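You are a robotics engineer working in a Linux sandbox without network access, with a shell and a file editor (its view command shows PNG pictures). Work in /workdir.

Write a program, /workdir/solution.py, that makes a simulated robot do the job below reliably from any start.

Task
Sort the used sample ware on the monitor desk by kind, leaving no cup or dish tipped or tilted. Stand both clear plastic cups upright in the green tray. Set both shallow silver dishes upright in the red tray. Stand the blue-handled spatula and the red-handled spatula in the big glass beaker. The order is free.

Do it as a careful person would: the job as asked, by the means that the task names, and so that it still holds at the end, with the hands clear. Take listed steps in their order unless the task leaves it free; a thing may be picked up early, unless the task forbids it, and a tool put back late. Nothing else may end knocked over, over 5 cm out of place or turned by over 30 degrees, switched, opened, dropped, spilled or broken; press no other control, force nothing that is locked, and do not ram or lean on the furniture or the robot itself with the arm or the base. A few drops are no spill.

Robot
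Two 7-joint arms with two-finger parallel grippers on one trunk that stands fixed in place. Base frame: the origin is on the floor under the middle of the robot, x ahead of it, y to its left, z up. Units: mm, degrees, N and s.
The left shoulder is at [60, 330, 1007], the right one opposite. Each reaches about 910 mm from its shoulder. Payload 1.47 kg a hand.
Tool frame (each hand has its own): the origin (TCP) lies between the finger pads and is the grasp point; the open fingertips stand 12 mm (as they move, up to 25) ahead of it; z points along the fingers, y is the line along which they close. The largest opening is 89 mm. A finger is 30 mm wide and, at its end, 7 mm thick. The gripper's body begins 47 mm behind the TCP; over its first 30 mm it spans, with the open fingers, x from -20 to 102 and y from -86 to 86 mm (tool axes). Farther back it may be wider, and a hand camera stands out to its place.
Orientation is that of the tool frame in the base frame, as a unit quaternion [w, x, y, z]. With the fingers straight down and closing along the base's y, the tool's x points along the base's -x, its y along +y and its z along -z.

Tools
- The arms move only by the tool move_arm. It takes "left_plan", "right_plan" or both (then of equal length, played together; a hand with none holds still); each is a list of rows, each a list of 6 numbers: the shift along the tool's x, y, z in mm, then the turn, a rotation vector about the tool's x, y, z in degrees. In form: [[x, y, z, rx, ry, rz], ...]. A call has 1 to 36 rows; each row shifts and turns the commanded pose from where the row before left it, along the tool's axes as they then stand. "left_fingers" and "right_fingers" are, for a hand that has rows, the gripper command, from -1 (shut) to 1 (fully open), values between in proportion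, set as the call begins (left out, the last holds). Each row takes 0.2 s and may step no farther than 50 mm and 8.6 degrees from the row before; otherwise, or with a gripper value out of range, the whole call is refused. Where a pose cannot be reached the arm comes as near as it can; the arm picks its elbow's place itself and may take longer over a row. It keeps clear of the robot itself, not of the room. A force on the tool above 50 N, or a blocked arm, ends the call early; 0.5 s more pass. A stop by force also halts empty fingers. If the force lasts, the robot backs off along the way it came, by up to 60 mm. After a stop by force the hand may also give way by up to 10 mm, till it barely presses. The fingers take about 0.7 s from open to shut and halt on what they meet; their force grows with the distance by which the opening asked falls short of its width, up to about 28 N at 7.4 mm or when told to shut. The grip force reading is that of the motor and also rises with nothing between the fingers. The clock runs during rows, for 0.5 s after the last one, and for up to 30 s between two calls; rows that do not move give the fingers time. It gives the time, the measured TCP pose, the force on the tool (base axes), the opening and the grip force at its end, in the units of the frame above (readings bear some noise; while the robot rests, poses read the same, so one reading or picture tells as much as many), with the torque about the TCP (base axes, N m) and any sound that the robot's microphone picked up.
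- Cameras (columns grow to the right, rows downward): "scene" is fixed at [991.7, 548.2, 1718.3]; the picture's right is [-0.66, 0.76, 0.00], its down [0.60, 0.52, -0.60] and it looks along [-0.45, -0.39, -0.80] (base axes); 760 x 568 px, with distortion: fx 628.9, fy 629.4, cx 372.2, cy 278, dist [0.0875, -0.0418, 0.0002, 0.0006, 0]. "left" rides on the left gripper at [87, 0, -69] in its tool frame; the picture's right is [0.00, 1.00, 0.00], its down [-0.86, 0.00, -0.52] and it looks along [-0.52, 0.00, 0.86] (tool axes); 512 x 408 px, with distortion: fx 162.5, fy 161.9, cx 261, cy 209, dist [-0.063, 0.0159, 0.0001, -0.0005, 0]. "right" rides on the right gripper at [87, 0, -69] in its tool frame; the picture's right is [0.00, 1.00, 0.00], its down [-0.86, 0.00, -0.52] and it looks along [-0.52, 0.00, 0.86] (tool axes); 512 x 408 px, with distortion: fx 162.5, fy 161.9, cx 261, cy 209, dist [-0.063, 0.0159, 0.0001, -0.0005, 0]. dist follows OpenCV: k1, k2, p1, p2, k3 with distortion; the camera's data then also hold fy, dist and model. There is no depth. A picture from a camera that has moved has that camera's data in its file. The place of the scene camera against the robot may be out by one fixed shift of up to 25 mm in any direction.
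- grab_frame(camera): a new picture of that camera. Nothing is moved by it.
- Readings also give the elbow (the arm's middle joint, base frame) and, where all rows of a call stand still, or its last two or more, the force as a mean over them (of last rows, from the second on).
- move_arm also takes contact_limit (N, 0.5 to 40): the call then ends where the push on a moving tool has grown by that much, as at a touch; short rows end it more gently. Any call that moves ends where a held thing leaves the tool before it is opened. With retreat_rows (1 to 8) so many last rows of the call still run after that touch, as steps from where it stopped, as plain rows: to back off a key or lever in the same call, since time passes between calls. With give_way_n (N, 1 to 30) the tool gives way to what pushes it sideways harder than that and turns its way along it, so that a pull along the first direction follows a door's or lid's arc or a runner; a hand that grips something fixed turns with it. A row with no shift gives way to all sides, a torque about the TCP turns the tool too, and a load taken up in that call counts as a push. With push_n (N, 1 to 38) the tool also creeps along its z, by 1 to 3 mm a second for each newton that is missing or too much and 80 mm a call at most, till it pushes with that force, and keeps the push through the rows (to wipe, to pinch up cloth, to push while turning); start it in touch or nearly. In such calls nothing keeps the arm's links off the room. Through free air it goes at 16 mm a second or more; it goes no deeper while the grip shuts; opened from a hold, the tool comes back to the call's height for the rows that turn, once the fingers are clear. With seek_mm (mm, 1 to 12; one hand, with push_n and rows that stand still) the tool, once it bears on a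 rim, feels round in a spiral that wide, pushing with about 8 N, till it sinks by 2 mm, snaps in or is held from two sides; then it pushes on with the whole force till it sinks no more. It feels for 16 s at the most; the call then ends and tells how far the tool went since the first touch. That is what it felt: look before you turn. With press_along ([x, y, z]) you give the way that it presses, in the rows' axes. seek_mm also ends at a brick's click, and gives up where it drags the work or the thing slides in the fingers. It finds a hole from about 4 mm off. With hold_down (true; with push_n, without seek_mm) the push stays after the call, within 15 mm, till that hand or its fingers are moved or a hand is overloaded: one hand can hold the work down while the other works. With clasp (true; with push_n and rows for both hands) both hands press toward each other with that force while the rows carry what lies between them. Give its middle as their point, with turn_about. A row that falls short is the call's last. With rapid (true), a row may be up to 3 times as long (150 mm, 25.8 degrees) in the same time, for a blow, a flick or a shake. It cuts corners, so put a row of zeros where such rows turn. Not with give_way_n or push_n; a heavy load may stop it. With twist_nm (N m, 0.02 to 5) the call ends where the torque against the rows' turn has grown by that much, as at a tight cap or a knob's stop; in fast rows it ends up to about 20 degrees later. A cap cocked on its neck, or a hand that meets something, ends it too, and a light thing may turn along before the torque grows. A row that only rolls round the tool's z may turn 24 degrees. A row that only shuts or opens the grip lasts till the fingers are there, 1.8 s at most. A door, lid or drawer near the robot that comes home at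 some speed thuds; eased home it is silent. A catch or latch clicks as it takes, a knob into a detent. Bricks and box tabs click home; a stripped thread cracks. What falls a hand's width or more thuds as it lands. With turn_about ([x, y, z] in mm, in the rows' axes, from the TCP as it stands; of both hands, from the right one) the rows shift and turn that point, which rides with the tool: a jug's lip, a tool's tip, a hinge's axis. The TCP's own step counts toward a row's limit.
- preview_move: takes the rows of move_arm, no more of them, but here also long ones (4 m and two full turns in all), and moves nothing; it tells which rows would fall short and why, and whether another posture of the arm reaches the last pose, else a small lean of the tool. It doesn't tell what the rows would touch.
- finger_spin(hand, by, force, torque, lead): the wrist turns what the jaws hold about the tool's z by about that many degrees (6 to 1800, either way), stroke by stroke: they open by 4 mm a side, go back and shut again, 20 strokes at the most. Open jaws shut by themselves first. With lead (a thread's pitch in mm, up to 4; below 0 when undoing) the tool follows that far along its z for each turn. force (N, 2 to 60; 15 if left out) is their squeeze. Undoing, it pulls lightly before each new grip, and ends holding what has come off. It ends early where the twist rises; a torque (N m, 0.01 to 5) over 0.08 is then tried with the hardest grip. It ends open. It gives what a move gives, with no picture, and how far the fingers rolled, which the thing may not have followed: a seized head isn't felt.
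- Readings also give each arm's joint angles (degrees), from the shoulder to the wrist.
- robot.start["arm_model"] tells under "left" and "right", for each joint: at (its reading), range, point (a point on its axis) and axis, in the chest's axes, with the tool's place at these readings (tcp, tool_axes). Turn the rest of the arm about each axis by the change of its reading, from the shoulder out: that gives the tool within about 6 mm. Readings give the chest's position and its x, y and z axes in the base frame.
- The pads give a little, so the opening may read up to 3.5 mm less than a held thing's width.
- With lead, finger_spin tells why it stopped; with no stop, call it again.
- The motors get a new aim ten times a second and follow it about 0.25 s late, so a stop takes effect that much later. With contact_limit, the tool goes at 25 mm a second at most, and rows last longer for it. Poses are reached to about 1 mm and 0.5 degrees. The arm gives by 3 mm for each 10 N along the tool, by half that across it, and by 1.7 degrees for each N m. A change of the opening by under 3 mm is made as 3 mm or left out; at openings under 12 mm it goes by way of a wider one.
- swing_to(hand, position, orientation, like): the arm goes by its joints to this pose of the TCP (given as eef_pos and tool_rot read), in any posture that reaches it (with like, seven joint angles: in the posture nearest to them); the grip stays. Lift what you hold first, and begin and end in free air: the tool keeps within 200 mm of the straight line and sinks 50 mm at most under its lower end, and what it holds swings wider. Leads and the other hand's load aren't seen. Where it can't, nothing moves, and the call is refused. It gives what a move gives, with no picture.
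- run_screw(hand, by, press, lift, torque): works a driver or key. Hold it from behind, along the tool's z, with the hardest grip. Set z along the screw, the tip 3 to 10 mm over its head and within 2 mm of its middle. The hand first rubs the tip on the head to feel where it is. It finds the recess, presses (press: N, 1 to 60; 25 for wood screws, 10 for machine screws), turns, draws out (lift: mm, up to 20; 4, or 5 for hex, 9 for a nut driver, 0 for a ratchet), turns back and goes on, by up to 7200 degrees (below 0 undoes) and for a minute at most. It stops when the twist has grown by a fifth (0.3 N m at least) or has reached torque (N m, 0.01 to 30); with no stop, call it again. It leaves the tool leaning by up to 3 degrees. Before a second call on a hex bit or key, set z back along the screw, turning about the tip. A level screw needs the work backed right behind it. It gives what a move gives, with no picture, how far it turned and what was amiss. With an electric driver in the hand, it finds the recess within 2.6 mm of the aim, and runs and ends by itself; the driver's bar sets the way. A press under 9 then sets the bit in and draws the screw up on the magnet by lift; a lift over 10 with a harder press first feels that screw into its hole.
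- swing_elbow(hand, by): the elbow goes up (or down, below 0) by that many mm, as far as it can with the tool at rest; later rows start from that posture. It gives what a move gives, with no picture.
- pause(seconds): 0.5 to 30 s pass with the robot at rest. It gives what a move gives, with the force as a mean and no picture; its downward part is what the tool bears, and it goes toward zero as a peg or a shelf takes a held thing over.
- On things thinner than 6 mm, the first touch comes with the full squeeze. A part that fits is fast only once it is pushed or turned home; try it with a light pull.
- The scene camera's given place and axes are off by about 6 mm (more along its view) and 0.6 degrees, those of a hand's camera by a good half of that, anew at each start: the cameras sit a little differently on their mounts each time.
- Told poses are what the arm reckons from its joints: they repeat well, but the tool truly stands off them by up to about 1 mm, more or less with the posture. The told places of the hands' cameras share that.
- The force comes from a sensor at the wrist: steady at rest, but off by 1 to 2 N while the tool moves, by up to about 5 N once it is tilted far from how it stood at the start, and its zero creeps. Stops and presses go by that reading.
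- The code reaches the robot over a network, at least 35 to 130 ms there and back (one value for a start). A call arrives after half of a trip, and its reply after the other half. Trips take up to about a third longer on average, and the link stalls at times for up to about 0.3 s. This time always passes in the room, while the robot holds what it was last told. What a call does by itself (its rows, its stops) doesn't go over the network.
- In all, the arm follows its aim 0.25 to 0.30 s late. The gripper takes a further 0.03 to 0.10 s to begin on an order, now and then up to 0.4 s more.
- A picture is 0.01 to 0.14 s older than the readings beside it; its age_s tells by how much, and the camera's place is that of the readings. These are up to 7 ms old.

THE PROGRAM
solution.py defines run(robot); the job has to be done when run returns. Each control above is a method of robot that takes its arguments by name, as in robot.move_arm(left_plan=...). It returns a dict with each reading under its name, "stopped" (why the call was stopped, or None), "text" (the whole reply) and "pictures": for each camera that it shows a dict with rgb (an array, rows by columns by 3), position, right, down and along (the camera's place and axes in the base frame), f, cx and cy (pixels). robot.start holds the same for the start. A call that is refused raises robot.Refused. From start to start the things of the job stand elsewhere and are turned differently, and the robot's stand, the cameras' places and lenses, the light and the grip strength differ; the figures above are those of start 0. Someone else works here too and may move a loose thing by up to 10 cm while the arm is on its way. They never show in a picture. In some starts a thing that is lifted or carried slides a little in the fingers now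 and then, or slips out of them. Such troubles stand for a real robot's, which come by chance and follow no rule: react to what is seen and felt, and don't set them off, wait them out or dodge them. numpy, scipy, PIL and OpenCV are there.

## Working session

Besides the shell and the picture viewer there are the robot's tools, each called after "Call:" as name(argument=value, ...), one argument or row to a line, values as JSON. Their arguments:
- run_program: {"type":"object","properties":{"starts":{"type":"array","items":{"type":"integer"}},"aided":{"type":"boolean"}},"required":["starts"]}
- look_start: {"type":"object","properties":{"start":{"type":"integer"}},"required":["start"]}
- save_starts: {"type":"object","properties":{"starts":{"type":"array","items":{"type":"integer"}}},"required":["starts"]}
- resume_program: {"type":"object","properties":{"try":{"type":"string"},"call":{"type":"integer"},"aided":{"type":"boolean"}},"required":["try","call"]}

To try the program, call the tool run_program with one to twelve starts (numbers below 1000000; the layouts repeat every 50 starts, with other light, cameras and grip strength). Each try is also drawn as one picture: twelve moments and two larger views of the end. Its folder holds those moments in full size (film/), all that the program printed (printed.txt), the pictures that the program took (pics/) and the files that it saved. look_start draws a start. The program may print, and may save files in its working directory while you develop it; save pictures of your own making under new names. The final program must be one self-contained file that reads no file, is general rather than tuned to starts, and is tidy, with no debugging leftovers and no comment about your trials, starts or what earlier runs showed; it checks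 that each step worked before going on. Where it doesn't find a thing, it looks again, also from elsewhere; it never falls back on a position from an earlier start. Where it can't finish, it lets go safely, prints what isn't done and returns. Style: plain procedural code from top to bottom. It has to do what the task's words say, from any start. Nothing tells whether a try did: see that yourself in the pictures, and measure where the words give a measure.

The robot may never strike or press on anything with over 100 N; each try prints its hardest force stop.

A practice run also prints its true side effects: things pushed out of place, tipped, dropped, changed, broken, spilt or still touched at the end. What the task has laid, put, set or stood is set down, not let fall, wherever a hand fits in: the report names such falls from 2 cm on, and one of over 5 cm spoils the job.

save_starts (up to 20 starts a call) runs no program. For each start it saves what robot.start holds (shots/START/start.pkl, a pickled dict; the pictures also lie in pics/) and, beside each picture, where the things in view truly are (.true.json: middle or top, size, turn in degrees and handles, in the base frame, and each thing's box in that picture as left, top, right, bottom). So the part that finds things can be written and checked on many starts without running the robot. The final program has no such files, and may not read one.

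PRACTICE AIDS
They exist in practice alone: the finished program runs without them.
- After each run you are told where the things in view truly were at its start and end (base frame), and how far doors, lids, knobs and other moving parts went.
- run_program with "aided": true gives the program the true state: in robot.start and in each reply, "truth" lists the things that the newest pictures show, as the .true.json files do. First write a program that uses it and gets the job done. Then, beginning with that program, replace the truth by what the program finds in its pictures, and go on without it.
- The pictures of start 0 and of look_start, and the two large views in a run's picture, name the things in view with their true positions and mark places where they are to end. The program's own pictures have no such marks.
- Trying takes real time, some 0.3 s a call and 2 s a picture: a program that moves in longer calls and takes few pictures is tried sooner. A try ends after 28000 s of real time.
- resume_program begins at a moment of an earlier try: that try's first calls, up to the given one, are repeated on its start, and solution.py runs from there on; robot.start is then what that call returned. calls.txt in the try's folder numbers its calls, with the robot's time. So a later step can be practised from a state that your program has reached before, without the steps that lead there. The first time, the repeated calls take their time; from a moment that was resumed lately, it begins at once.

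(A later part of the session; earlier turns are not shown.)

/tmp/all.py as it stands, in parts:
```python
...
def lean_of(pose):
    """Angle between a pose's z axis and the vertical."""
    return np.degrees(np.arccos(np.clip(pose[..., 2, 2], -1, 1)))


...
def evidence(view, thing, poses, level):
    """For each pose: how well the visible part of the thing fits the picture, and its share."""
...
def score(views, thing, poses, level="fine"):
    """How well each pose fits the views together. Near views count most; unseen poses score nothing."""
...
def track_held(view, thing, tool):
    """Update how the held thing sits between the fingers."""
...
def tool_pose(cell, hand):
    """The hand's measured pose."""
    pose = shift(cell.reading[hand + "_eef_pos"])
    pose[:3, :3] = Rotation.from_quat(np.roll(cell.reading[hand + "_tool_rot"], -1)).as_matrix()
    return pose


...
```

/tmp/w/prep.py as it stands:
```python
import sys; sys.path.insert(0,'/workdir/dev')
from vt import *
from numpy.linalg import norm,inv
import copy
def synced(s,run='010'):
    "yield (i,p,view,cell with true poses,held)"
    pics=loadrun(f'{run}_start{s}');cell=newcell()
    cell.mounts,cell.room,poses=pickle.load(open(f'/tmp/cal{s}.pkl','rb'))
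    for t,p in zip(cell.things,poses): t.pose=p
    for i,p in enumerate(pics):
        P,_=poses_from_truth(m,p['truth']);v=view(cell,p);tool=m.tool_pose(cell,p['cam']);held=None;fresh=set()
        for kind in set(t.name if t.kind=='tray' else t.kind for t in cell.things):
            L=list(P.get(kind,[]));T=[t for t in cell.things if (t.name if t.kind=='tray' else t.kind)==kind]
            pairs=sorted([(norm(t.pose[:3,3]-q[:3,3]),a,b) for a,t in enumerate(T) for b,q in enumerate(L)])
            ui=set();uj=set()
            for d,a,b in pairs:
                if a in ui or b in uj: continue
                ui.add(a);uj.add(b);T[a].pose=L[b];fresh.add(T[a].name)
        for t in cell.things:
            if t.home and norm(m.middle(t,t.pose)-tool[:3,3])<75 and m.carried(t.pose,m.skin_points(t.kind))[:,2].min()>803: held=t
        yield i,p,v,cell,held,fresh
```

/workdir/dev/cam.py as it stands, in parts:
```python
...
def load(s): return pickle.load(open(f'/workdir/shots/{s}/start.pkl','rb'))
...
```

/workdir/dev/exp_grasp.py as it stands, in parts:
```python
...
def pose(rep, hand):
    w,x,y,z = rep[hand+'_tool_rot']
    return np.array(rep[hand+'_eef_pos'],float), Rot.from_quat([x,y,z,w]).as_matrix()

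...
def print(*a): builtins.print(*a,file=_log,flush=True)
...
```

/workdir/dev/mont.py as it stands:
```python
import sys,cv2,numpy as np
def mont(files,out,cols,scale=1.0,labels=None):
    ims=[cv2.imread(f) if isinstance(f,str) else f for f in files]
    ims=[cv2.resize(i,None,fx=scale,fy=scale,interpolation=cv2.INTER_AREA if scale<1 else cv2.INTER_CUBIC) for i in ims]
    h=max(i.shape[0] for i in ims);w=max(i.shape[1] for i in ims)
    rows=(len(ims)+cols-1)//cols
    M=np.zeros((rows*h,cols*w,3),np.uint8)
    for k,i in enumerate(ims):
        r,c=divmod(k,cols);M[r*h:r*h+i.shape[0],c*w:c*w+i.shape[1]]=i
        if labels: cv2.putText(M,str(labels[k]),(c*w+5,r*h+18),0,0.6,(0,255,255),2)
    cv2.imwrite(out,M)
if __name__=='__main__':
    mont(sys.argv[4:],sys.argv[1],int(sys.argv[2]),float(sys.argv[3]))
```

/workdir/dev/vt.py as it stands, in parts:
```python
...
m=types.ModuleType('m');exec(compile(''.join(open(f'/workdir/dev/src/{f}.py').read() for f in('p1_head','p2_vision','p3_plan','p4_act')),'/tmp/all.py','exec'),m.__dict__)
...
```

View /workdir/dev/z.png

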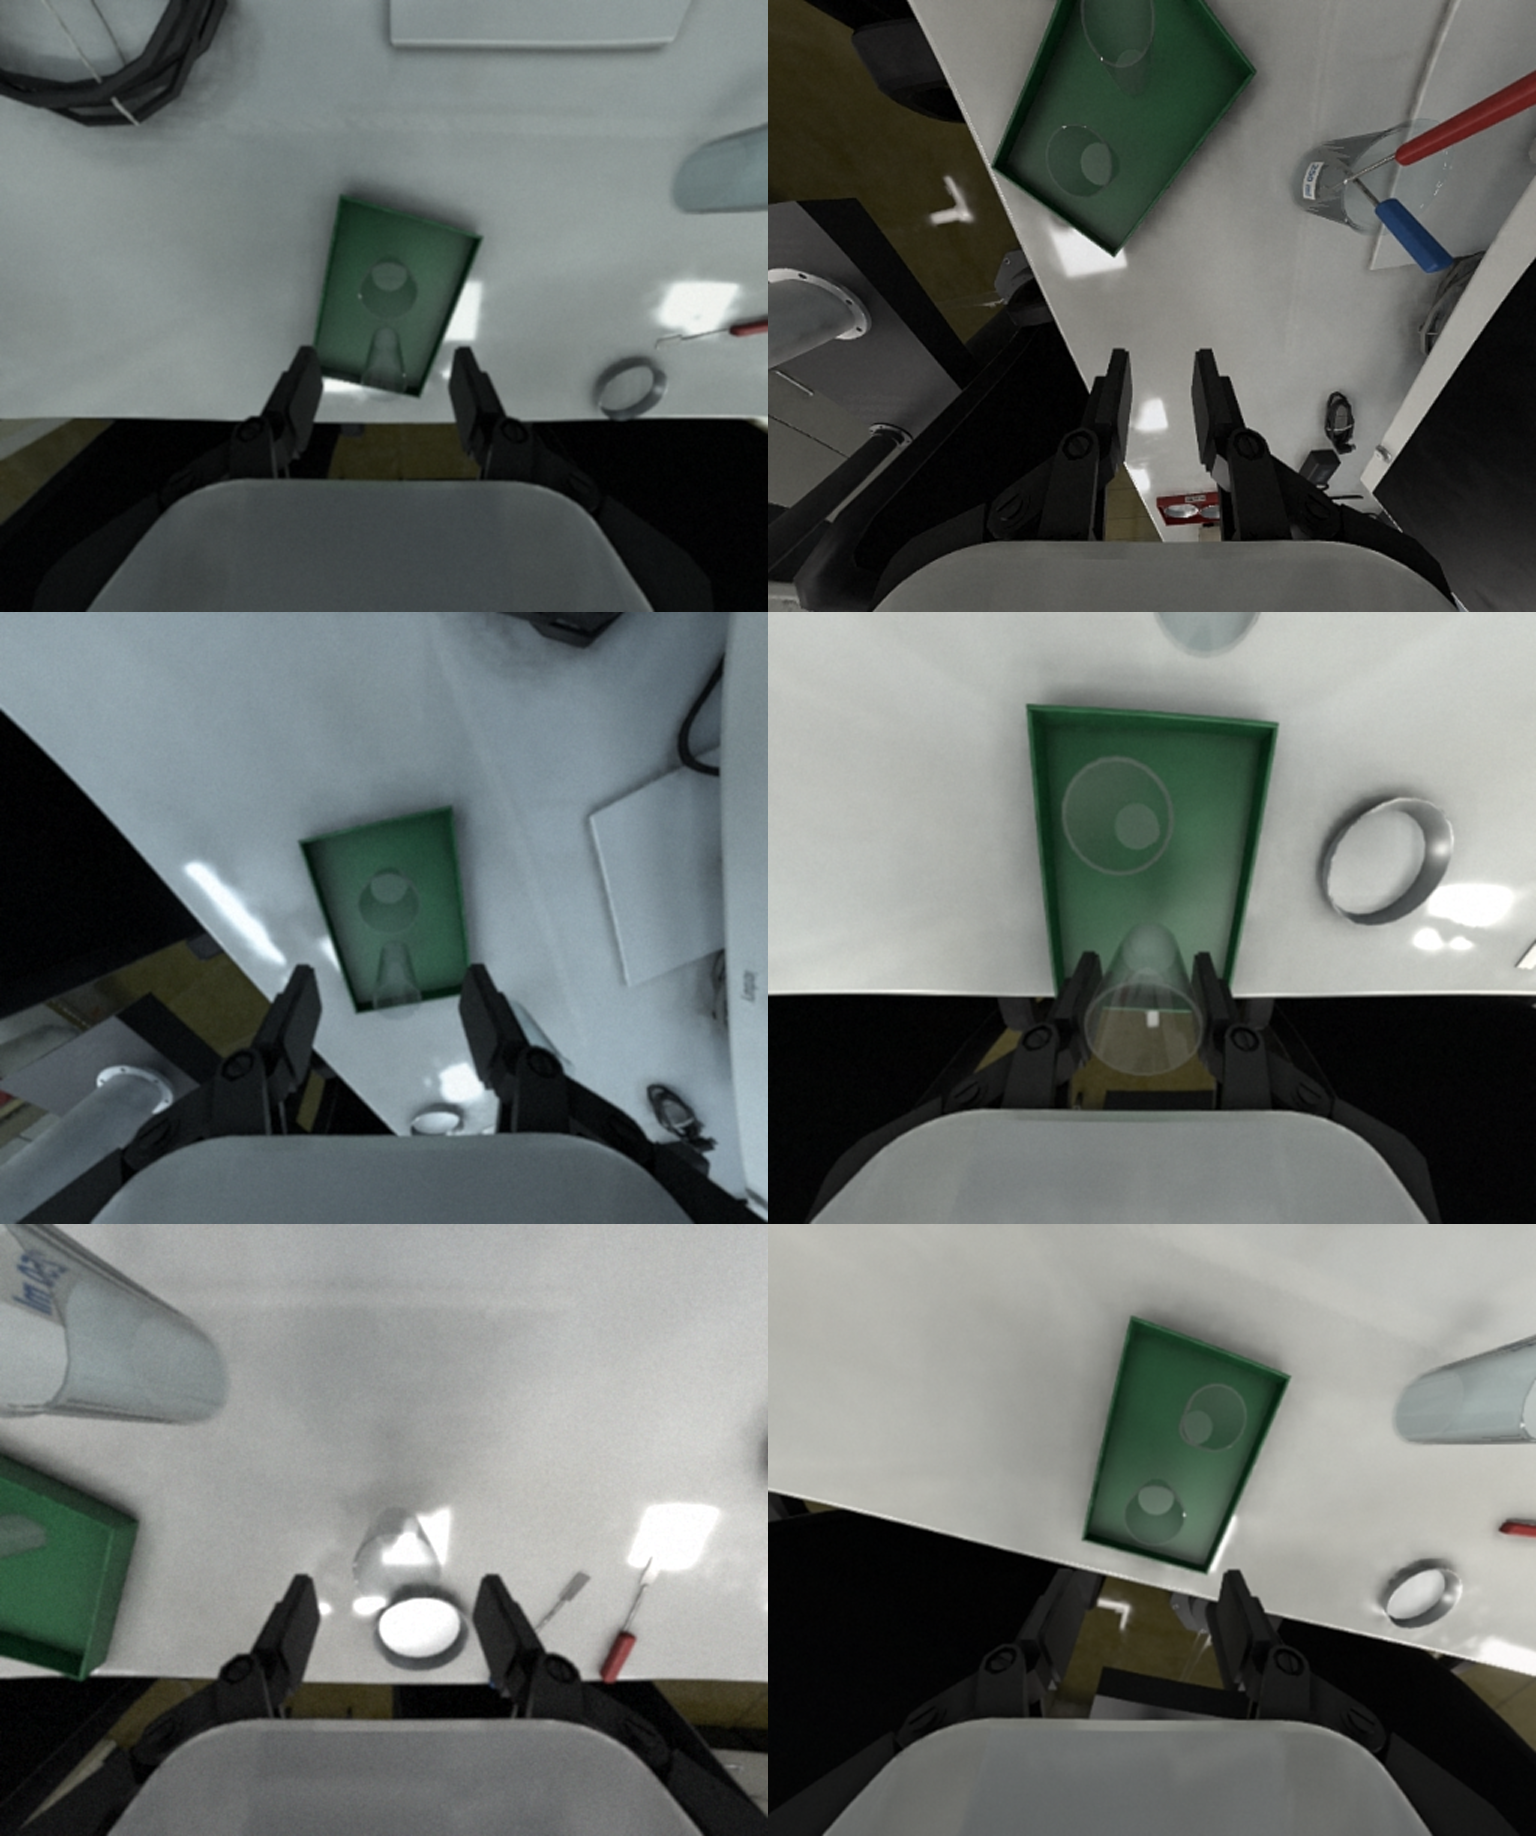

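```bash
cat > /tmp/t9.py <<'EOF'
import sys; sys.path.insert(0,'/tmp/w')
from prep import *
ims=[]
for s in map(int,sys.argv[1:]):
    last=None
    for i,p,v,cell,held,fresh in synced(s):
        if s==6 and i>14: break
        if not held: last=None;continue
        tool=m.tool_pose(cell,p['cam']);true=held.pose.copy();t=copy.copy(held)
        if last is None: last=inv(true)@tool
        t.grasp=last
        before=tool@inv(t.grasp);r0=m.score([v],t,before[None])[0];sh=m.evidence(v,t,before[None],'fine')[1][0]
        keep=v.open.copy();m.track_held(v,t,tool);v.open=keep;r1=m.score([v],t,t.pose[None])[0]
        f=lambda q:(tool[:3,:3].T@(q[:3,3]-true[:3,3]),np.degrees(np.arccos(min(1,q[:3,2]@true[:3,2]))))
        print(s,i,f'{t.kind:9s} sh{sh:.2f} {r0:.2f}>{r1:.2f} before',f(before)[0],f'{f(before)[1]:.1f} after',f(t.pose)[0],f'{f(t.pose)[1]:.1f}')
        last=t.grasp
EOF
export OMP_NUM_THREADS=1 OPENBLAS_NUM_THREADS=1; cd /tmp/w; python /tmp/t9.py 1 2 3 4 5 7 8 9
```

```text
1 10 tall cup  sh0.57 0.53>0.53 before [0. 0. 0.] 0.0 after [ 0. -0.  0.] 0.0
1 11 tall cup  sh0.56 0.48>0.48 before [-0.2  1.1 -0. ] 0.0 after [-0.2  1.1 -0. ] 0.0
1 12 tall cup  sh0.56 0.40>0.42 before [-0.1  1.1 -0.2] 0.0 after [ 0.9  1.1 -0.2] 0.0
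1 16 short cup sh0.54 0.43>0.51 before [0. 0. 0.] 0.0 after [ 0.7  0.  -0.5] 1.0
1 17 short cup sh0.43 0.28>0.28 before [-0.2  1.   2.8] 1.1 after [-0.2  1.   2.8] 1.1
1 18 short cup sh0.44 0.27>0.37 before [-0.2  0.4  2.8] 0.7 after [-0.8  0.4  1.4] 1.0
1 22 dish      sh0.63 0.32>0.63 before [-0. -0. -0.] 0.0 after [-1.5 -0.  -1. ] 0.9
1 23 dish      sh0.62 0.68>0.71 before [-1.2 -0.1 -1.8] 1.0 after [-1.7 -0.1 -1.8] 1.9
1 24 dish      sh0.63 0.67>0.67 before [-0.9  0.3 -1.3] 1.8 after [-0.9  0.3 -1.3] 1.8
1 28 dish      sh0.66 0.37>0.55 before [0. 0. 0.] 0.0 after [-1.  0.  0.] 1.9
1 29 dish      sh0.67 0.27>0.55 before [-1.4  0.7  0.4] 1.4 after [ 0.6  1.2 -1.2] 1.4
1 30 dish      sh0.68 0.50>0.61 before [ 0.6  0.1 -1.5] 1.3 after [ 0.7  0.1 -1.5] 1.2
1 34 spatula   sh0.66 0.28>0.34 before [ 0. -0. -0.] 0.0 after [-2.7 -0.   2.2] 2.0
1 35 spatula   sh0.67 0.58>0.58 before [-2.9 -0.7 -1. ] 1.0 after [-2.9 -0.7 -1. ] 1.0
1 36 spatula   sh0.66 0.52>0.55 before [-2.8  0.  -0.8] 1.2 after [-2.1  0.  -5. ] 0.8
1 40 spatula   sh0.51 0.10>0.24 before [-0. -0.  0.] 0.0 after [-2.8 -0.  -5. ] 2.0
1 41 spatula   sh0.51 0.17>0.24 before [-1.8  0.2 -5.3] 1.8 after [-1.2  0.2 -0.3] 1.3
1 42 spatula   sh0.49 0.13>0.15 before [-0.7 -0.8 -0.7] 1.1 after [-0.7 -0.8  0.3] 1.1
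2 10 tall cup  sh0.59 0.48>0.51 before [0. 0. 0.] 0.0 after [-1. -0. -0.] 0.0
2 11 tall cup  sh0.57 0.38>0.38 before [ 1.1 -0.1 -0.3] 1.7 after [ 1.1 -0.1 -0.3] 1.7
2 12 tall cup  sh0.58 0.46>0.51 before [ 0.   0.7 -0.2] 0.2 after [0.  0.7 1. ] 1.1
2 16 short cup sh0.60 0.34>0.46 before [0. 0. 0.] 0.0 after [-0.  0. -3.] 0.0
2 17 short cup sh0.62 0.37>0.43 before [ 0.3 -0.3 -3.3] 0.1 after [-1.7 -0.3 -0.3] 0.1
2 18 short cup sh0.64 0.46>0.51 before [-1.   0.1 -0.6] 0.1 after [-0.2  0.1 -0.5] 1.1
2 22 dish      sh0.64 0.42>0.65 before [0. 0. 0.] 0.0 after [-0.5 -0.5 -0.6] 1.4
2 23 dish      sh0.64 0.60>0.69 before [-1.  -0.6 -0.9] 1.4 after [-2.  -0.6  0.1] 1.4
2 24 dish      sh0.64 0.62>0.66 before [-2.  -0.8  1.3] 1.5 after [-1.5 -0.8  1.2] 2.3
2 28 dish      sh0.64 0.45>0.57 before [0. 0. 0.] 0.0 after [ 1.  -0.5  0.4] 1.0
2 29 dish      sh0.64 0.59>0.66 before [-0.3 -0.4 -0.1] 1.4 after [-0.8 -0.4 -0. ] 2.1
2 30 dish      sh0.64 0.28>0.58 before [-0.4 -2.6  0.1] 3.1 after [-0.9 -2.6  3.1] 4.1
2 37 spatula   sh0.48 0.04>0.12 before [-0. -0.  0.] 0.0 after [-2.  0. -1.] 0.0
2 38 spatula   sh0.50 0.14>0.18 before [-2.9  0.5 -0.3] 0.2 after [-1.   0.5  3.7] 2.2
2 39 spatula   sh0.50 0.06>0.10 before [-0.8  1.2  3.8] 2.0 after [0.2 1.2 4.8] 2.0
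2 43 spatula   sh0.39 0.30>0.38 before [-0.  0. -0.] 0.0 after [-1.  0.  5.] 2.0
2 44 spatula   sh0.45 0.39>0.39 before [ 1.3  2.1 -1.6] 0.9 after [ 1.3  2.1 -1.6] 0.9
2 48 spatula   sh0.54 0.28>0.32 before [-0.  0. -0.] 0.0 after [0.3 0.  4.3] 2.0
2 49 spatula   sh0.57 0.37>0.40 before [-0.3 -1.5  3.6] 2.0 after [-0.2 -1.5  6.8] 3.0
2 50 spatula   sh0.61 0.20>0.26 before [-0.1 -0.6  6.5] 3.0 after [-2.1 -0.6  5.5] 3.0
3 10 tall cup  sh0.59 0.37>0.37 before [0. 0. 0.] 0.0 after [0. 0. 0.] 0.0
3 11 tall cup  sh0.59 0.36>0.39 before [-0.2 -0.4  1. ] 0.1 after [-0.2 -0.4 -0. ] 0.1
3 12 tall cup  sh0.57 0.34>0.34 before [ 0.1 -0.5 -0.7] 0.1 after [ 0.1 -0.5 -0.7] 0.1
3 16 short cup sh0.63 0.26>0.34 before [0. 0. 0.] 0.0 after [-1.  0. -1.] 0.0
3 17 short cup sh0.64 0.38>0.40 before [-0.8  1.1 -1. ] 0.0 after [-0.6  1.1 -1.1] 1.0
3 18 short cup sh0.64 0.27>0.30 before [-0.2  0.  -0.9] 0.9 after [ 0.6  0.  -1.7] 0.1
3 22 dish      sh0.66 0.61>0.68 before [ 0.  0. -0.] 0.0 after [-1.5  0.   1. ] 0.9
3 23 dish      sh0.65 0.67>0.67 before [-1.9 -0.4  1.5] 2.2 after [-1.9 -0.4  1.5] 2.2
3 24 dish      sh0.65 0.58>0.64 before [-1.6 -0.6  0.9] 0.7 after [-0.6 -0.6  0.9] 0.7
3 28 dish      sh0.62 0.35>0.60 before [0. 0. 0.] 0.0 after [-1.5  0.   3. ] 0.9
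3 29 dish      sh0.63 0.40>0.62 before [-1.7  0.8  2.7] 0.8 after [-1.7 -0.3  3.5] 2.2
3 30 dish      sh0.65 0.34>0.61 before [-1.3  0.2  4.1] 2.3 after [0.1 0.8 5.6] 2.0
3 34 spatula   sh0.61 0.06>0.11 before [-0. -0. -0.] 0.0 after [4. 0. 0.] 0.0
3 35 spatula   sh0.61 0.34>0.34 before [ 4.   0.3 -0.1] 0.1 after [ 4.   0.3 -0.1] 0.1
3 36 spatula   sh0.57 0.42>0.42 before [ 4.1 -0.2 -0. ] 0.2 after [ 4.1 -0.2 -0. ] 0.2
3 40 spatula   sh0.66 0.41>0.43 before [ 0. -0.  0.] 0.0 after [-2. -0. -0.] 0.0
3 41 spatula   sh0.66 0.55>0.57 before [-3.   0.4 -0.1] 0.4 after [-3.7  0.4  2.9] 1.4
3 42 spatula   sh0.66 0.54>0.54 before [-3.  -0.   2.8] 0.9 after [-3.  -0.   2.8] 0.9
4 10 tall cup  sh0.56 0.16>0.40 before [0. 0. 0.] 0.0 after [-5.  -0.   2.5] 2.0
4 11 tall cup  sh0.58 0.33>0.53 before [-4.9 -0.7  2.5] 2.3 after [-3.8 -0.7 -0.4] 1.7
4 12 tall cup  sh0.56 0.34>0.39 before [-2.9 -0.7 -0.6] 2.1 after [-1.9 -0.7 -0.6] 2.1
4 16 short cup sh0.62 0.15>0.42 before [0. 0. 0.] 0.0 after [-2.8 -0.  -2.2] 1.0
4 17 short cup sh0.60 0.50>0.52 before [-1.7 -0.6 -2.4] 0.5 after [-2.4 -0.6 -2.7] 1.5
4 18 short cup sh0.60 0.40>0.49 before [-2.8 -0.4 -1.7] 1.7 after [-1.6 -0.4 -1. ] 1.3
4 22 dish      sh0.66 0.26>0.66 before [-0. -0. -0.] 0.0 after [-1.5 -1.  -1.2] 2.2
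4 23 dish      sh0.68 0.31>0.56 before [-1.6 -1.  -1.4] 4.2 after [-1.6 -1.   0.6] 4.2
4 24 dish      sh0.69 0.37>0.47 before [-1.7 -0.7  0.3] 4.6 after [-0.2 -0.7  0.2] 5.0
4 28 dish      sh0.66 0.23>0.44 before [0. 0. 0.] 0.0 after [-4.  -0.5  0.6] 2.1
4 29 dish      sh0.68 0.42>0.57 before [-4.2 -0.2  0.3] 2.2 after [-0.7  0.8 -2.8] 0.7
4 30 dish      sh0.65 0.48>0.57 before [-1.1  0.3 -2.6] 0.7 after [-1.1 -0.2 -2. ] 0.8
4 34 spatula   sh0.67 0.27>0.34 before [0. 0. 0.] 0.0 after [-1.5  0.   7.4] 3.0
4 35 spatula   sh0.67 0.42>0.49 before [-0.7  0.5  6.6] 3.2 after [-1.2  0.5 -1.7] 0.5
4 36 spatula   sh0.61 0.25>0.27 before [-1.9 -0.  -1.6] 0.2 after [-0.9 -0.  -1.6] 0.2
4 40 spatula   sh0.60 0.42>0.52 before [0. 0. 0.] 0.0 after [-0.4  0.   6.4] 3.0
4 41 spatula   sh0.61 0.35>0.50 before [0.6 1.  8.2] 3.5 after [-1.4  1.   7.2] 3.5
4 42 spatula   sh0.55 0.38>0.41 before [-1.4  2.1  6.4] 3.0 after [-2.4  2.1  6.4] 3.0
5 10 tall cup  sh0.59 0.41>0.48 before [0. 0. 0.] 0.0 after [ 0.  -0.   0.4] 2.0
5 11 tall cup  sh0.59 0.40>0.40 before [-0.4 -0.7  0.8] 1.7 after [-0.4 -0.7  0.8] 1.7
5 12 tall cup  sh0.59 0.26>0.34 before [-0.6 -0.7  0.3] 2.1 after [-3.6 -0.7 -0.2] 0.2
5 16 short cup sh0.59 0.42>0.50 before [0. 0. 0.] 0.0 after [-0.7  0.   0.5] 3.0
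5 17 short cup sh0.56 0.31>0.31 before [-0.4  0.8 -0. ] 3.2 after [-0.4  0.8 -0. ] 3.2
5 18 short cup sh0.59 0.38>0.45 before [-0.5  1.2  1. ] 2.1 after [-2.3  1.2  0.8] 1.2
5 25 dish      sh0.66 0.43>0.66 before [ 0. -0. -0.] 0.0 after [-0. -0.  2.] 1.9
5 26 dish      sh0.65 0.65>0.65 before [ 0.  -0.7  1.8] 1.5 after [ 0.  -0.7  1.8] 1.5
5 27 dish      sh0.65 0.47>0.69 before [-0.1 -0.2  1.8] 1.3 after [-0.1 -0.7  4.1] 0.6
5 31 dish      sh0.67 0.29>0.54 before [0. 0. 0.] 0.0 after [0.  1.5 0.2] 3.0
5 32 dish      sh0.68 0.56>0.58 before [0.1 1.3 0.6] 2.5 after [ 0.1  1.3 -0.4] 2.5
5 33 dish      sh0.67 0.61>0.64 before [ 0.7  1.2 -0.7] 2.5 after [ 1.2  1.2 -0.7] 2.8
5 37 spatula   sh0.52 0.14>0.24 before [-0.  0.  0.] 0.0 after [ 1.  -0.   3.9] 2.0
5 38 spatula   sh0.51 -0.02>0.24 before [1.9 1.2 5.8] 3.2 after [17.4  1.2 27.7] 12.2
5 39 spatula   sh0.61 0.24>0.26 before [16.7  0.6 27.3] 12.3 after [18.1  0.6 28.9] 13.3
5 43 spatula   sh0.66 0.28>0.41 before [ 0. -0.  0.] 0.0 after [-7.2 -0.  14. ] 6.0
5 44 spatula   sh0.67 0.52>0.60 before [-6.9 -0.2 14.5] 6.4 after [-2.3 -0.2  5.7] 1.4
5 45 spatula   sh0.70 0.34>0.34 before [-2.6 -0.6  6.3] 1.7 after [-2.6 -0.6  6.3] 1.7
7 10 tall cup  sh0.58 0.23>0.37 before [0. 0. 0.] 0.0 after [-2.   0.   0.2] 1.0
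7 11 tall cup  sh0.56 0.21>0.26 before [-0.9  0.2 -0. ] 2.1 after [-1.9  0.2  0.7] 1.2
7 12 tall cup  sh0.59 0.23>0.33 before [-2.6  0.9  0.8] 0.2 after [-1.5  0.9  1.9] 5.1
7 16 short cup sh0.60 0.31>0.45 before [0. 0. 0.] 0.0 after [-1.1 -0.   0.8] 5.0
7 17 short cup sh0.64 0.41>0.44 before [-1.   0.2  0.4] 5.7 after [-1.2  0.2  0.6] 6.7
7 18 short cup sh0.64 0.48>0.48 before [-0.8  0.7  1.3] 6.3 after [-0.8  0.7  1.3] 6.3
7 22 dish      sh0.68 0.32>0.64 before [0. 0. 0.] 0.0 after [ 0.5 -0.5 -1.6] 1.4
7 23 dish      sh0.69 0.43>0.58 before [ 0.8 -0.2 -2.1] 1.5 after [ 0.3 -0.2 -0.1] 1.1
7 24 dish      sh0.68 0.51>0.64 before [ 0.2 -0.  -0.5] 1.4 after [ 1.2 -0.6 -1.1] 2.4
7 28 dish      sh0.68 0.22>0.50 before [0. 0. 0.] 0.0 after [-0.   0.5 -2.6] 2.1
7 29 dish      sh0.64 0.25>0.56 before [-0.1  0.6 -4.2] 2.0 after [-0.1  0.1 -2.7] 2.0
7 30 dish      sh0.63 0.53>0.53 before [ 0.5  0.9 -1.9] 1.9 after [ 0.5  0.9 -1.9] 1.9
7 34 spatula   sh0.45 0.03>0.10 before [ 0.  0. -0.] 0.0 after [-1.5 -0.   7.4] 3.0
7 35 spatula   sh0.42 0.26>0.28 before [-1.6  0.4  7. ] 3.4 after [-0.6  0.4  7. ] 3.4
7 36 spatula   sh0.45 0.18>0.18 before [-0.6  1.1  6.7] 3.2 after [-0.6  1.1  6.7] 3.2
7 40 spatula   sh0.67 0.40>0.55 before [-0. -0. -0.] 0.0 after [-3.2 -0.  12.1] 4.0
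7 41 spatula   sh0.72 0.34>0.34 before [-3.5  0.5 11.9] 4.4 after [-3.5  0.5 11.9] 4.4
7 42 spatula   sh0.70 0.28>0.29 before [-1.6  1.6 10.8] 3.9 after [-2.5  1.6 12.8] 4.9
8 10 tall cup  sh0.53 0.42>0.49 before [-0. -0.  0.] 0.0 after [-2.  -0.  -0.2] 1.0
8 11 tall cup  sh0.53 0.33>0.42 before [-1.8  0.3  0.1] 0.6 after [-1.8  0.3  0.6] 1.4
8 12 tall cup  sh0.54 0.29>0.35 before [-1.5 -0.5  0.4] 1.2 after [ 0.5 -0.5  0.7] 2.2
8 18 short cup sh0.61 0.15>0.29 before [0. 0. 0.] 0.0 after [ 3.8  0.  -3.8] 1.0
8 19 short cup sh0.57 0.13>0.38 before [ 4.4  0.4 -3.4] 1.4 after [-2.   0.4 -0.7] 0.7
8 20 short cup sh0.60 0.43>0.43 before [-1.9  0.8 -1.1] 1.1 after [-1.9  0.8 -1.1] 1.1
8 24 dish      sh0.66 0.33>0.52 before [ 0.  0. -0.] 0.0 after [-0.5  1.9  1.6] 4.1
8 25 dish      sh0.69 0.43>0.65 before [-0.2  3.   0.9] 3.4 after [-0.2  2.5  2.6] 2.6
8 26 dish      sh0.67 0.57>0.63 before [-0.7  1.5  2.5] 2.2 after [-0.2  1.5  2.5] 2.5
8 30 dish      sh0.71 0.43>0.59 before [ 0. -0.  0.] 0.0 after [ 2.  -1.  -0.2] 2.7
8 31 dish      sh0.72 0.54>0.54 before [ 2.1 -1.4 -0.4] 3.1 after [ 2.1 -1.4 -0.4] 3.1
8 32 dish      sh0.72 0.46>0.50 before [ 1.3 -1.4 -0.6] 2.9 after [ 0.8 -1.4  0.4] 2.7
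8 36 spatula   sh0.65 0.53>0.60 before [-0.  0. -0.] 0.0 after [-1.3  0.   3.8] 1.0
8 37 spatula   sh0.71 0.53>0.56 before [-1.5 -0.3  4.2] 1.4 after [-3.9 -0.3  7. ] 2.4
8 38 spatula   sh0.71 0.46>0.47 before [-3.5 -0.3  6.2] 1.9 after [-3.5 -0.3  5.2] 1.9
8 42 spatula   sh0.56 0.36>0.45 before [0. 0. 0.] 0.0 after [-1.7  0.   6.3] 2.0
8 46 spatula   sh0.53 0.23>0.33 before [ 0. -0.  0.] 0.0 after [-1.5 -0.   7.3] 3.0
8 47 spatula   sh0.52 0.38>0.38 before [-0.7 -0.7  7.2] 2.9 after [-0.7 -0.7  7.2] 2.9
8 48 spatula   sh0.52 0.27>0.31 before [-1.3  0.1  6.8] 2.8 after [-1.1  0.1  9.9] 3.8
9 10 tall cup  sh0.56 0.38>0.53 before [0. 0. 0.] 0.0 after [-2.   0.   0.2] 1.0
9 11 tall cup  sh0.58 0.44>0.49 before [-1.5 -0.2 -0.1] 1.1 after [-1.5 -0.2  0.9] 1.1
9 12 tall cup  sh0.59 0.45>0.45 before [-1.7 -0.6  1. ] 1.1 after [-1.7 -0.6  1. ] 1.1
9 16 short cup sh0.60 0.38>0.43 before [0. 0. 0.] 0.0 after [-1.5  0.  -0.4] 2.0
9 17 short cup sh0.58 0.44>0.50 before [-1.1  0.2 -0.7] 2.1 after [-2.1  0.2 -0.7] 2.1
9 18 short cup sh0.60 0.49>0.51 before [-2.2 -0.3 -1.5] 2.0 after [-1.5 -0.3 -1.2] 1.0
9 22 dish      sh0.64 0.37>0.66 before [-0. -0. -0.] 0.0 after [-0.  -0.5  0.3] 3.9
9 23 dish      sh0.63 0.65>0.65 before [ 0.1 -0.6  0.6] 3.9 after [ 0.1 -0.6  0.6] 3.9
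9 24 dish      sh0.63 0.69>0.69 before [-0.3 -1.6  0.5] 3.9 after [-0.3 -1.6  0.5] 3.9
9 28 dish      sh0.69 0.29>0.53 before [0. 0. 0.] 0.0 after [ 1.1  0.  -4.1] 1.9
9 29 dish      sh0.67 0.41>0.60 before [ 0.9  0.1 -3.2] 1.8 after [ 2.4  0.1 -2.2] 0.9
9 30 dish      sh0.69 0.50>0.70 before [ 2.7 -0.4 -2.8] 0.6 after [ 1.3 -0.4 -2.7] 2.2
9 34 spatula   sh0.66 0.33>0.33 before [-0. -0. -0.] 0.0 after [-0. -0.  0.] 0.0
9 35 spatula   sh0.66 0.43>0.45 before [ 0.1  0.5 -0.4] 0.3 after [-0.9  0.5 -0.4] 0.3
9 36 spatula   sh0.65 0.30>0.30 before [-1.1 -0.1  0.2] 0.2 after [-1.1 -0.1  0.2] 0.2
9 40 spatula   sh0.66 0.46>0.48 before [0. 0. 0.] 0.0 after [-2.8  0.   2.4] 1.0
9 41 spatula   sh0.66 0.50>0.57 before [-2.5  0.2  2.3] 0.7 after [-5.3  0.2  2.6] 1.7
9 42 spatula   sh0.66 0.44>0.44 before [-6.1 -0.3  2.3] 2.0 after [-6.1 -0.3  2.3] 2.0
```

```bash
cat > /tmp/t10.py <<'EOF'
import sys; sys.path.insert(0,'/tmp/w')
import vt
from prep import *
for s in map(int,sys.argv[1:]):
    last=None;o=[]
    for i,p,v,cell,held,fresh in synced(s):
        if s==6 and i>14: break
        if not held: last=None;continue
        tool=m.tool_pose(cell,p['cam']);true=held.pose.copy()
        g=inv(tool)@true
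        if last is None: last=g;o.append(f'| {held.kind} lean{m.lean_of(true):.0f}')
        else: o.append(f'{(g-last)[:3,3].round().astype(int).tolist()}/{np.degrees(np.arccos(min(1,g[:3,2]@last[:3,2]))):.0f}')
    print(s,*o)
EOF
export OMP_NUM_THREADS=1 OPENBLAS_NUM_THREADS=1; cd /tmp/w; PYTHONPATH=/workdir/dev python /tmp/t10.py 1 2 3 4 5 6 7 8 9 10 11 12; grep -h "left the tool" /workdir/runs/010*/log.txt | cut -c1-250
```

```text
 #122 t202 move l [530, 85, 854]  gap 0.0 STOP 2 (left hand): the held thing left the tool; the commanded pose is now F[0.4, 0.4, -0.3] spat(535,30,791 y-89 t0)
  #59 t100 move l [591, 259, 965] [5, 8, -1, 110, 9, 56, -54] gap 38.9 STOP 20 (left hand): the held thing left the tool; the commanded pose is no F[0.3, 0.4, -0.1] heard: thud cup(559,219,812 y-140 t77)
  #121 t196 move l [583, 64, 853] [21, 42, 2, 74, 11, 80, 34] gap 0.0 STOP 1 (left hand): the held thing left the tool; the commanded pose is now F[0.7, 0.3, 0.3] spat(528,66,791 y-163 t0)
  #152 t251 move l [674, 100, 925] [-2, 24, 19, 106, 56, 29, -93] gap 0.0 STOP 19 (left hand): the held thing left the tool; the commanded pose is no F[-0.3, 0.3, -0.2] spat(666,162,792 y144 t1)Traceback (most recent call last):
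  File "/tmp/t10.py", line 2, in <module>
    import vt
  File "/workdir/dev/vt.py", line 2, in <module>
    import sys,time,types,pickle,numpy as np,cv2,os
ModuleNotFoundError: No module named 'cv2'
```

```bash
export OMP_NUM_THREADS=1 OPENBLAS_NUM_THREADS=1; cd /tmp/w; echo $PYTHONPATH; sed -i '/^import vt/d' /tmp/t10.py; python /tmp/t10.py 1 2 3 4 5 6 7 8 9 10 11 12
```

```text
1 | tall cup lean0 [0, -1, 0]/0 [0, -1, 0]/0 | short cup lean1 [1, -1, -3]/1 [1, 0, -3]/1 | dish lean1 [0, 0, 1]/0 [-1, 0, 0]/0 | dish lean1 [0, -1, 0]/1 [0, 0, 0]/1 | spatula lean85 [0, 1, 3]/1 [0, 0, 3]/1 | spatula lean90 [-1, 0, 0]/0 [-1, 1, 1]/0
2 | tall cup lean0 [-2, 0, 0]/2 [-1, -1, 0]/0 | short cup lean0 [0, 0, 0]/0 [-1, 0, 1]/0 | dish lean2 [0, 0, 0]/0 [1, 0, -1]/0 | dish lean2 [1, 0, 0]/2 [1, 2, 0]/3 | spatula lean90 [1, 0, -1]/0 [1, -1, -1]/0 | spatula lean90 [-2, -2, 7]/2 | spatula lean90 [1, 1, 1]/1 [1, 1, 1]/0
3 | tall cup lean0 [0, 0, -1]/0 [0, 1, 0]/0 | short cup lean0 [0, -1, 0]/0 [-1, 0, 0]/0 | dish lean1 [0, 0, -1]/1 [0, 1, 0]/0 | dish lean0 [0, -1, 0]/0 [0, -1, 0]/0 | spatula lean90 [0, 0, 0]/0 [0, 0, 0]/0 | spatula lean90 [1, 0, 0]/0 [0, 0, 0]/0
4 | tall cup lean1 [0, 1, 0]/0 [-1, 1, 0]/0 | short cup lean0 [-1, 1, 0]/1 [-1, 0, -1]/0 | dish lean2 [0, 0, 0]/2 [0, 0, 1]/2 | dish lean1 [0, 0, 0]/1 [1, 0, 0]/1 | spatula lean90 [-1, -1, 1]/1 [0, 0, 1]/0 | spatula lean90 [-1, -1, -2]/1 [-1, -2, -1]/1
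5 | tall cup lean0 [0, 1, 0]/0 [1, 1, 0]/0 | short cup lean1 [0, -1, 0]/0 [0, -1, -1]/1 | dish lean2 [0, 1, 0]/2 [0, 0, 0]/2 | dish lean1 [0, 0, 0]/1 [-1, 0, 0]/1 | spatula lean89 [-1, -1, -2]/1 [0, -1, -1]/1 | spatula lean89 [0, 0, 0]/0 [0, 1, -1]/1
6 | tall cup lean1 [-1, -1, -1]/0 [0, -1, 0]/0
7 | tall cup lean0 [-1, 0, 0]/1 [0, -1, 0]/0 | short cup lean0 [0, 0, 0]/1 [-1, -1, 0]/0 | dish lean1 [0, 0, 1]/0 [0, 0, 1]/0 | dish lean2 [0, 0, 2]/1 [-1, -1, 1]/0 | spatula lean90 [0, 0, 0]/0 [0, -1, 1]/0 | spatula lean90 [0, 0, 0]/0 [-2, -2, 1]/0
8 | tall cup lean1 [0, 0, 0]/1 [-1, 0, 0]/0 | short cup lean0 [-1, 0, 0]/1 [-1, -1, 0]/0 | dish lean2 [0, -1, 1]/1 [0, 0, 1]/1 | dish lean2 [0, 0, 0]/1 [1, 0, 0]/1 | spatula lean90 [0, 0, 0]/0 [0, 0, 0]/0 | spatula lean90 | spatula lean90 [-1, 1, 0]/0 [0, 0, 1]/0
9 | tall cup lean0 [-1, 0, 0]/0 [0, 1, 0]/0 | short cup lean0 [0, 0, 0]/0 [0, 0, 1]/0 | dish lean3 [0, 0, 0]/0 [0, 1, 0]/0 | dish lean0 [0, 0, -1]/0 [0, 0, 0]/0 | spatula lean90 [0, 0, 0]/0 [0, 0, 0]/0 | spatula lean90 [0, 0, 0]/0 [0, 0, 0]/0
10 | tall cup lean1 [-1, 1, 0]/0 [0, 2, 0]/0 | short cup lean1 [0, 0, 0]/1 [1, 0, 0]/1 | dish lean0 [1, 0, 0]/0 [0, 0, -1]/0 | dish lean1 [0, 1, 0]/0 [0, 0, 0]/1 | spatula lean90 [0, 1, 6]/2 [0, 1, 6]/2 | spatula lean90 [0, -2, -2]/0 [-1, 0, -1]/0
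11 | tall cup lean0 [-1, 0, 0]/0 [0, 0, 0]/0 | short cup lean0 [1, 0, 1]/0 [0, 0, 1]/0 | dish lean2 [-1, 0, 0]/1 [-1, -1, 0]/0 | dish lean3 [-2, -1, 0]/1 [-1, -1, 0]/2 | spatula lean90 [0, -1, 0]/0 [1, 0, -1]/0 | spatula lean90 [0, -1, 1]/1 [0, 0, 1]/0
12 | tall cup lean0 [0, -1, -5]/0 [1, 0, -4]/0 | short cup lean0 [-1, 0, -1]/0 [-1, 0, 0]/0 | dish lean2 [-1, 0, 2]/1 [0, 0, 2]/1 | dish lean1 [0, -5, 10]/9 [1, -2, 7]/7 | spatula lean89 [0, 0, -2]/1 [0, 0, -2]/1 | spatula lean90 [-2, 0, 5]/2 [-2, 0, 4]/2
```

```bash
cd /workdir/dev; cat plantest.py; sed -n 60,75p /workdir/runs/010_start6/log.txt | cut -c1-250; grep -h "^< survey" /workdir/runs/010_start6/log.txt | head -1
```

```text
import sys,time,types,pickle,numpy as np
sys.path.insert(0,'/workdir/dev')
from layouts import *
m=types.ModuleType('m');exec(open('/workdir/dev/src/p1_head.py').read()+open('/workdir/dev/src/p3_plan.py').read(),m.__dict__)
np.set_printoptions(suppress=True,precision=0,linewidth=200)
NS=types.SimpleNamespace
import os;DETAIL=float(os.environ.get('DETAIL',0))
def mk(s):
    S=pickle.load(open(f'/workdir/shots/{s}/start.pkl','rb'));P,room=poses_from_truth(m,layout(s))
    cell=NS(arms={h:m.read_arm(S,h) for h in m.SIDE},room=room if room is not None else np.zeros(3),random=np.random.default_rng(0),things=[])
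    by={}
    for n,k,c,h in m.THINGS:
        L=P.get(n if k=='tray' else k,[]);t=NS(name=n,kind=k,colour=c,home=by.get(h),pose=L.pop(0) if L else None,tries=0);by[n]=t;cell.things.append(t)
    return cell
def play(cell,s,verbose=True):
    out=[]
    for t in cell.things[3:]:
        if t.pose is None or t.home.pose is None: out.append('unknown');continue
        for to_home in (True,False,True):
            t0=time.time();p=m.plan_pick(cell,t,to_home)
            if p is None: out.append(f'{t.name} NONE({to_home})');continue
            arm=cell.arms[p.hand];tool=t.pose@p.grasp;q=m.posture(arm,tool[None])[0]
            c=m.plan_carry(cell,p.hand,q,t,p.grasp,to_home)
            if c is None: out.append('carry none');break
            h=(c.route[3]@np.linalg.inv(p.grasp))[2,3]-785
            out.append(f'{p.hand[0]}{"" if to_home else " RELAY"} c{p.cost:.0f} t{180-m.lean_of(tool):.0f} h{h:.0f} {time.time()-t0:.0f}s')
            if DETAIL and p.cost>DETAIL:
                G=m.GAPS[t.kind];qq=q[None];o=[]
                def info(qq,T,gap,held):
                    cl=m.clearance(cell,p.hand,qq,gap,t)[0];hc=m.free_space(cell,m.carried(T@np.linalg.inv(p.grasp),m.skin_points(t.kind)),t).min()
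                    return cl,hc,min(np.minimum(qq-arm.limits[0],arm.limits[1]-qq).min(),qq[0,3]-30,150-qq[0,5])
                g=info(qq,tool,G[0],0);R=[]
                for T in c.route: qq=m.solve(arm,T[None],qq,6)[0];R.append(info(qq,T,G[3],1))
                D=[]
                for z in np.linspace(c.route[-1][2,3]-c.end[2,3],0,8): T=m.along(m.Z,z)@c.end;qq=m.solve(arm,T[None],qq,6)[0];D.append(info(qq,T,G[4],1))
                print('   ',s,t.name,p.hand,'cost %.0f'%p.cost,'grasp',np.array(g),'route',np.min(R,0),'down',np.min(D,0),'q',qq[0],'end',c.end[:3,3],'z',c.end[:3,2]*100)
            t.pose=c.end@np.linalg.inv(p.grasp)
            if to_home:
                if t.kind=='spatula':
                    a=t.pose[:3,2]*[1,1,0];a/=np.linalg.norm(a);t.pose=m.shift(t.home.pose[:3,3]-28*a+[0,0,6])@m.turn(np.cross(m.Z,a),34)
                break
    print(s,' | '.join(out),flush=True)
if __name__=='__main__':
    for s in map(int,sys.argv[1:]): play(mk(s),s)
> take short cup
 #48 t85 swin l [656, 87, 953] [23, 27, -1, 85, 2, 58, -10] gap 60.4  
 #49 t87 move l [656, 86, 953]  gap 78.5  
 #50 t88 move l [656, 85, 953]  gap 78.5  
  #51 pic 14 left 
 #52 t89 move l [666, 80, 889]  gap 78.5  
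  #53 pic 15 left 
 #54 t90 move l [666, 80, 885]  gap 78.5  
 #55 t92 move l [674, 76, 845]  gap 78.5  
 #56 t94 move l [674, 76, 845]  gap 43.9  
< take short cup True (0s)
> put left short cup True
 #57 t95 move l [673, 76, 884]  gap 43.9  cup(672,76,859 y-62 t0)
  #58 pic 16 left 
 > carry left short cup True
  #59 t100 move l [591, 259, 965] [5, 8, -1, 110, 9, 56, -54] gap 38.9 STOP 20 (left hand): the held thing left the tool; the commanded pose is no F[0.3, 0.4, -0.1] heard: thud cup(559,219,812 y-140 t77)
< survey  green tray:[529. 380. 785.] red tray:[ 598. -367.  785.] beaker:[743.  380.  784.6] tall cup:[554.  -36.  785.1] short cup:[673.   76.  784.6] first dish:[520.  150.  785.1] second dish:[ 710.  -130.   785.1] red spatula:[456.6  30.6 791. ] blue spatula:[470.  -89.7 791. ] room [0. 0. 0.] (1s)
```

```bash
cd /workdir; grep -n "survey\|pic .* cup\|cup(" runs/010_start6/log.txt | cut -c1-170 | sed -n 1,60p; python - <<'EOF'
import pickle
P=pickle.load(open('/workdir/runs/010_start6/pics.pkl','rb'))['pics']
print([(i,p['tag']) for i,p in enumerate(P) if p['tag'] in('left','right')])
EOF
```

```text
1:> survey 
26:< survey  green tray:[529. 380. 785.] red tray:[ 598. -367.  785.] beaker:[743.  380.  784.6] tall cup:[554.  -36.  785.1] short cup:[673.   76.  784.6] first dish:[52
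72: #57 t95 move l [673, 76, 884]  gap 43.9  cup(672,76,859 y-62 t0)
75:  #59 t100 move l [591, 259, 965] [5, 8, -1, 110, 9, 56, -54] gap 38.9 STOP 20 (left hand): the held thing left the tool; the commanded pose is no F[0.3, 0.4, -0.1] he
77: #60 t102 move l [591, 259, 965]  gap 67.6  cup(545,207,806 y-136 t87) dish(518,147,793 y-90 t0)
186:  #136 t220 move l [711, 299, 966] [18, 18, -15, 106, -15, 28, 34] gap 13.9  cup(561,231,806 y-92 t87) spat(696,295,906 y-163 t52)
268:> survey 
291:< survey  green tray:[529. 380. 785.] red tray:[ 598. -367.  785.] beaker:[743.  380.  784.6] tall cup:[543.  344.  788.1] short cup:[562.3 267.3 804.1] first dish:[ 
305: #226 t372 move l [560, 206, 815]  gap 68.4  cup(559,232,806 y-96 t87)
306: #227 t374 move l [560, 206, 814]  gap 78.0  cup(558,234,806 y-92 t87)
319: #237 t392 move l [558, 210, 815]  gap 78.0  cup(557,236,806 y-91 t87)
331: #246 t408 move l [557, 212, 815]  gap 68.4  cup(555,237,806 y-96 t87)
335:> survey 
358:< survey  green tray:[529. 380. 785.] red tray:[ 598. -367.  785.] beaker:[743.  380.  784.6] tall cup:[543.  344.  788.1] short cup:[556.3 274.3 804.1] first dish:[ 
372: #282 t469 move l [554, 214, 815]  gap 68.4  cup(552,240,806 y-96 t87)
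374: #284 t472 move l [551, 137, 892]  gap 78.0  cup(551,242,806 y-91 t87)
385: #292 t485 move l [551, 216, 816]  gap 68.4  cup(549,243,806 y-94 t87)
397: #301 t499 move l [548, 220, 814]  gap 78.0  cup(548,245,806 y-91 t87)
398: #302 t500 move l [548, 220, 815]  gap 68.4  cup(546,246,806 y-95 t87)
399: #303 t502 move l [548, 220, 815]  gap 78.5  cup(546,248,806 y-91 t87)
402:> survey 
425:< survey  green tray:[529. 380. 785.] red tray:[ 598. -367.  785.] beaker:[743.  380.  784.6] tall cup:[543.  344.  788.1] short cup:[546.6 284.3 804.1] first dish:[ 
439: #338 t558 move l [546, 223, 814]  gap 68.4  cup(544,249,806 y-95 t87)
441: #340 t561 move l [544, 145, 891]  gap 78.5  cup(543,251,806 y-91 t87)
452: #348 t574 move l [543, 226, 815]  gap 68.4  cup(541,252,806 y-96 t87)
453: #349 t575 move l [543, 226, 815]  gap 78.0  cup(540,255,806 y-90 t87)
466: #359 t591 move l [540, 230, 814]  gap 78.5  cup(538,256,806 y-92 t87)
469:> survey 
492:< survey  green tray:[529. 380. 785.] red tray:[ 598. -367.  785.] beaker:[743.  380.  784.6] tall cup:[543.  344.  788.1] short cup:[539.3 292.3 804.1] first dish:[ 
506: #394 t646 move l [537, 232, 815]  gap 68.4  cup(535,258,806 y-96 t87)
519: #404 t662 move l [532, 233, 814]  gap 38.4  tall(538,366,831 y18 t0) cup(539,273,806 y129 t87) green(523,404,796 y100 t0)
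531:> survey 
553:< survey  green tray:[523. 404. 785.] red tray:[ 598. -367.  785.] beaker:[743.  380.  784.6] tall cup:[538.  366.  788.1] short cup:[561.9 244.8 804.1] first dish:[ 
556:> survey 
581:< survey  green tray:[523. 404. 785.] red tray:[ 598. -367.  785.] beaker:[743.  380.  784.6] tall cup:[538.  366.  788.1] short cup:[561.9 244.8 804.1] first dish:[ 
[(0, 'left'), (1, 'left'), (2, 'left'), (3, 'left'), (4, 'right'), (5, 'right'), (6, 'right'), (7, 'right'), (53, 'left'), (54, 'left'), (55, 'left'), (56, 'left'), (57, 'right'), (58, 'right'), (59, 'right'), (60, 'right'), (67, 'left'), (68, 'left'), (69, 'left'), (70, 'left'), (71, 'right'), (72, 'right'), (73, 'right'), (74, 'right'), (81, 'left'), (82, 'left'), (83, 'left'), (84, 'left'), (85, 'right'), (86, 'right'), (87, 'right'), (88, 'right'), (95, 'left'), (96, 'left'), (97, 'left'), (98, 'left'), (99, 'right'), (100, 'right'), (101, 'right'), (102, 'right'), (108, 'left'), (109, 'left'), (110, 'left'), (111, 'left'), (112, 'right'), (113, 'right'), (114, 'right'), (115, 'right'), (116, 'left'), (117, 'left'), (118, 'left'), (119, 'left'), (120, 'right'), (121, 'right'), (122, 'right'), (123, 'right')]
```

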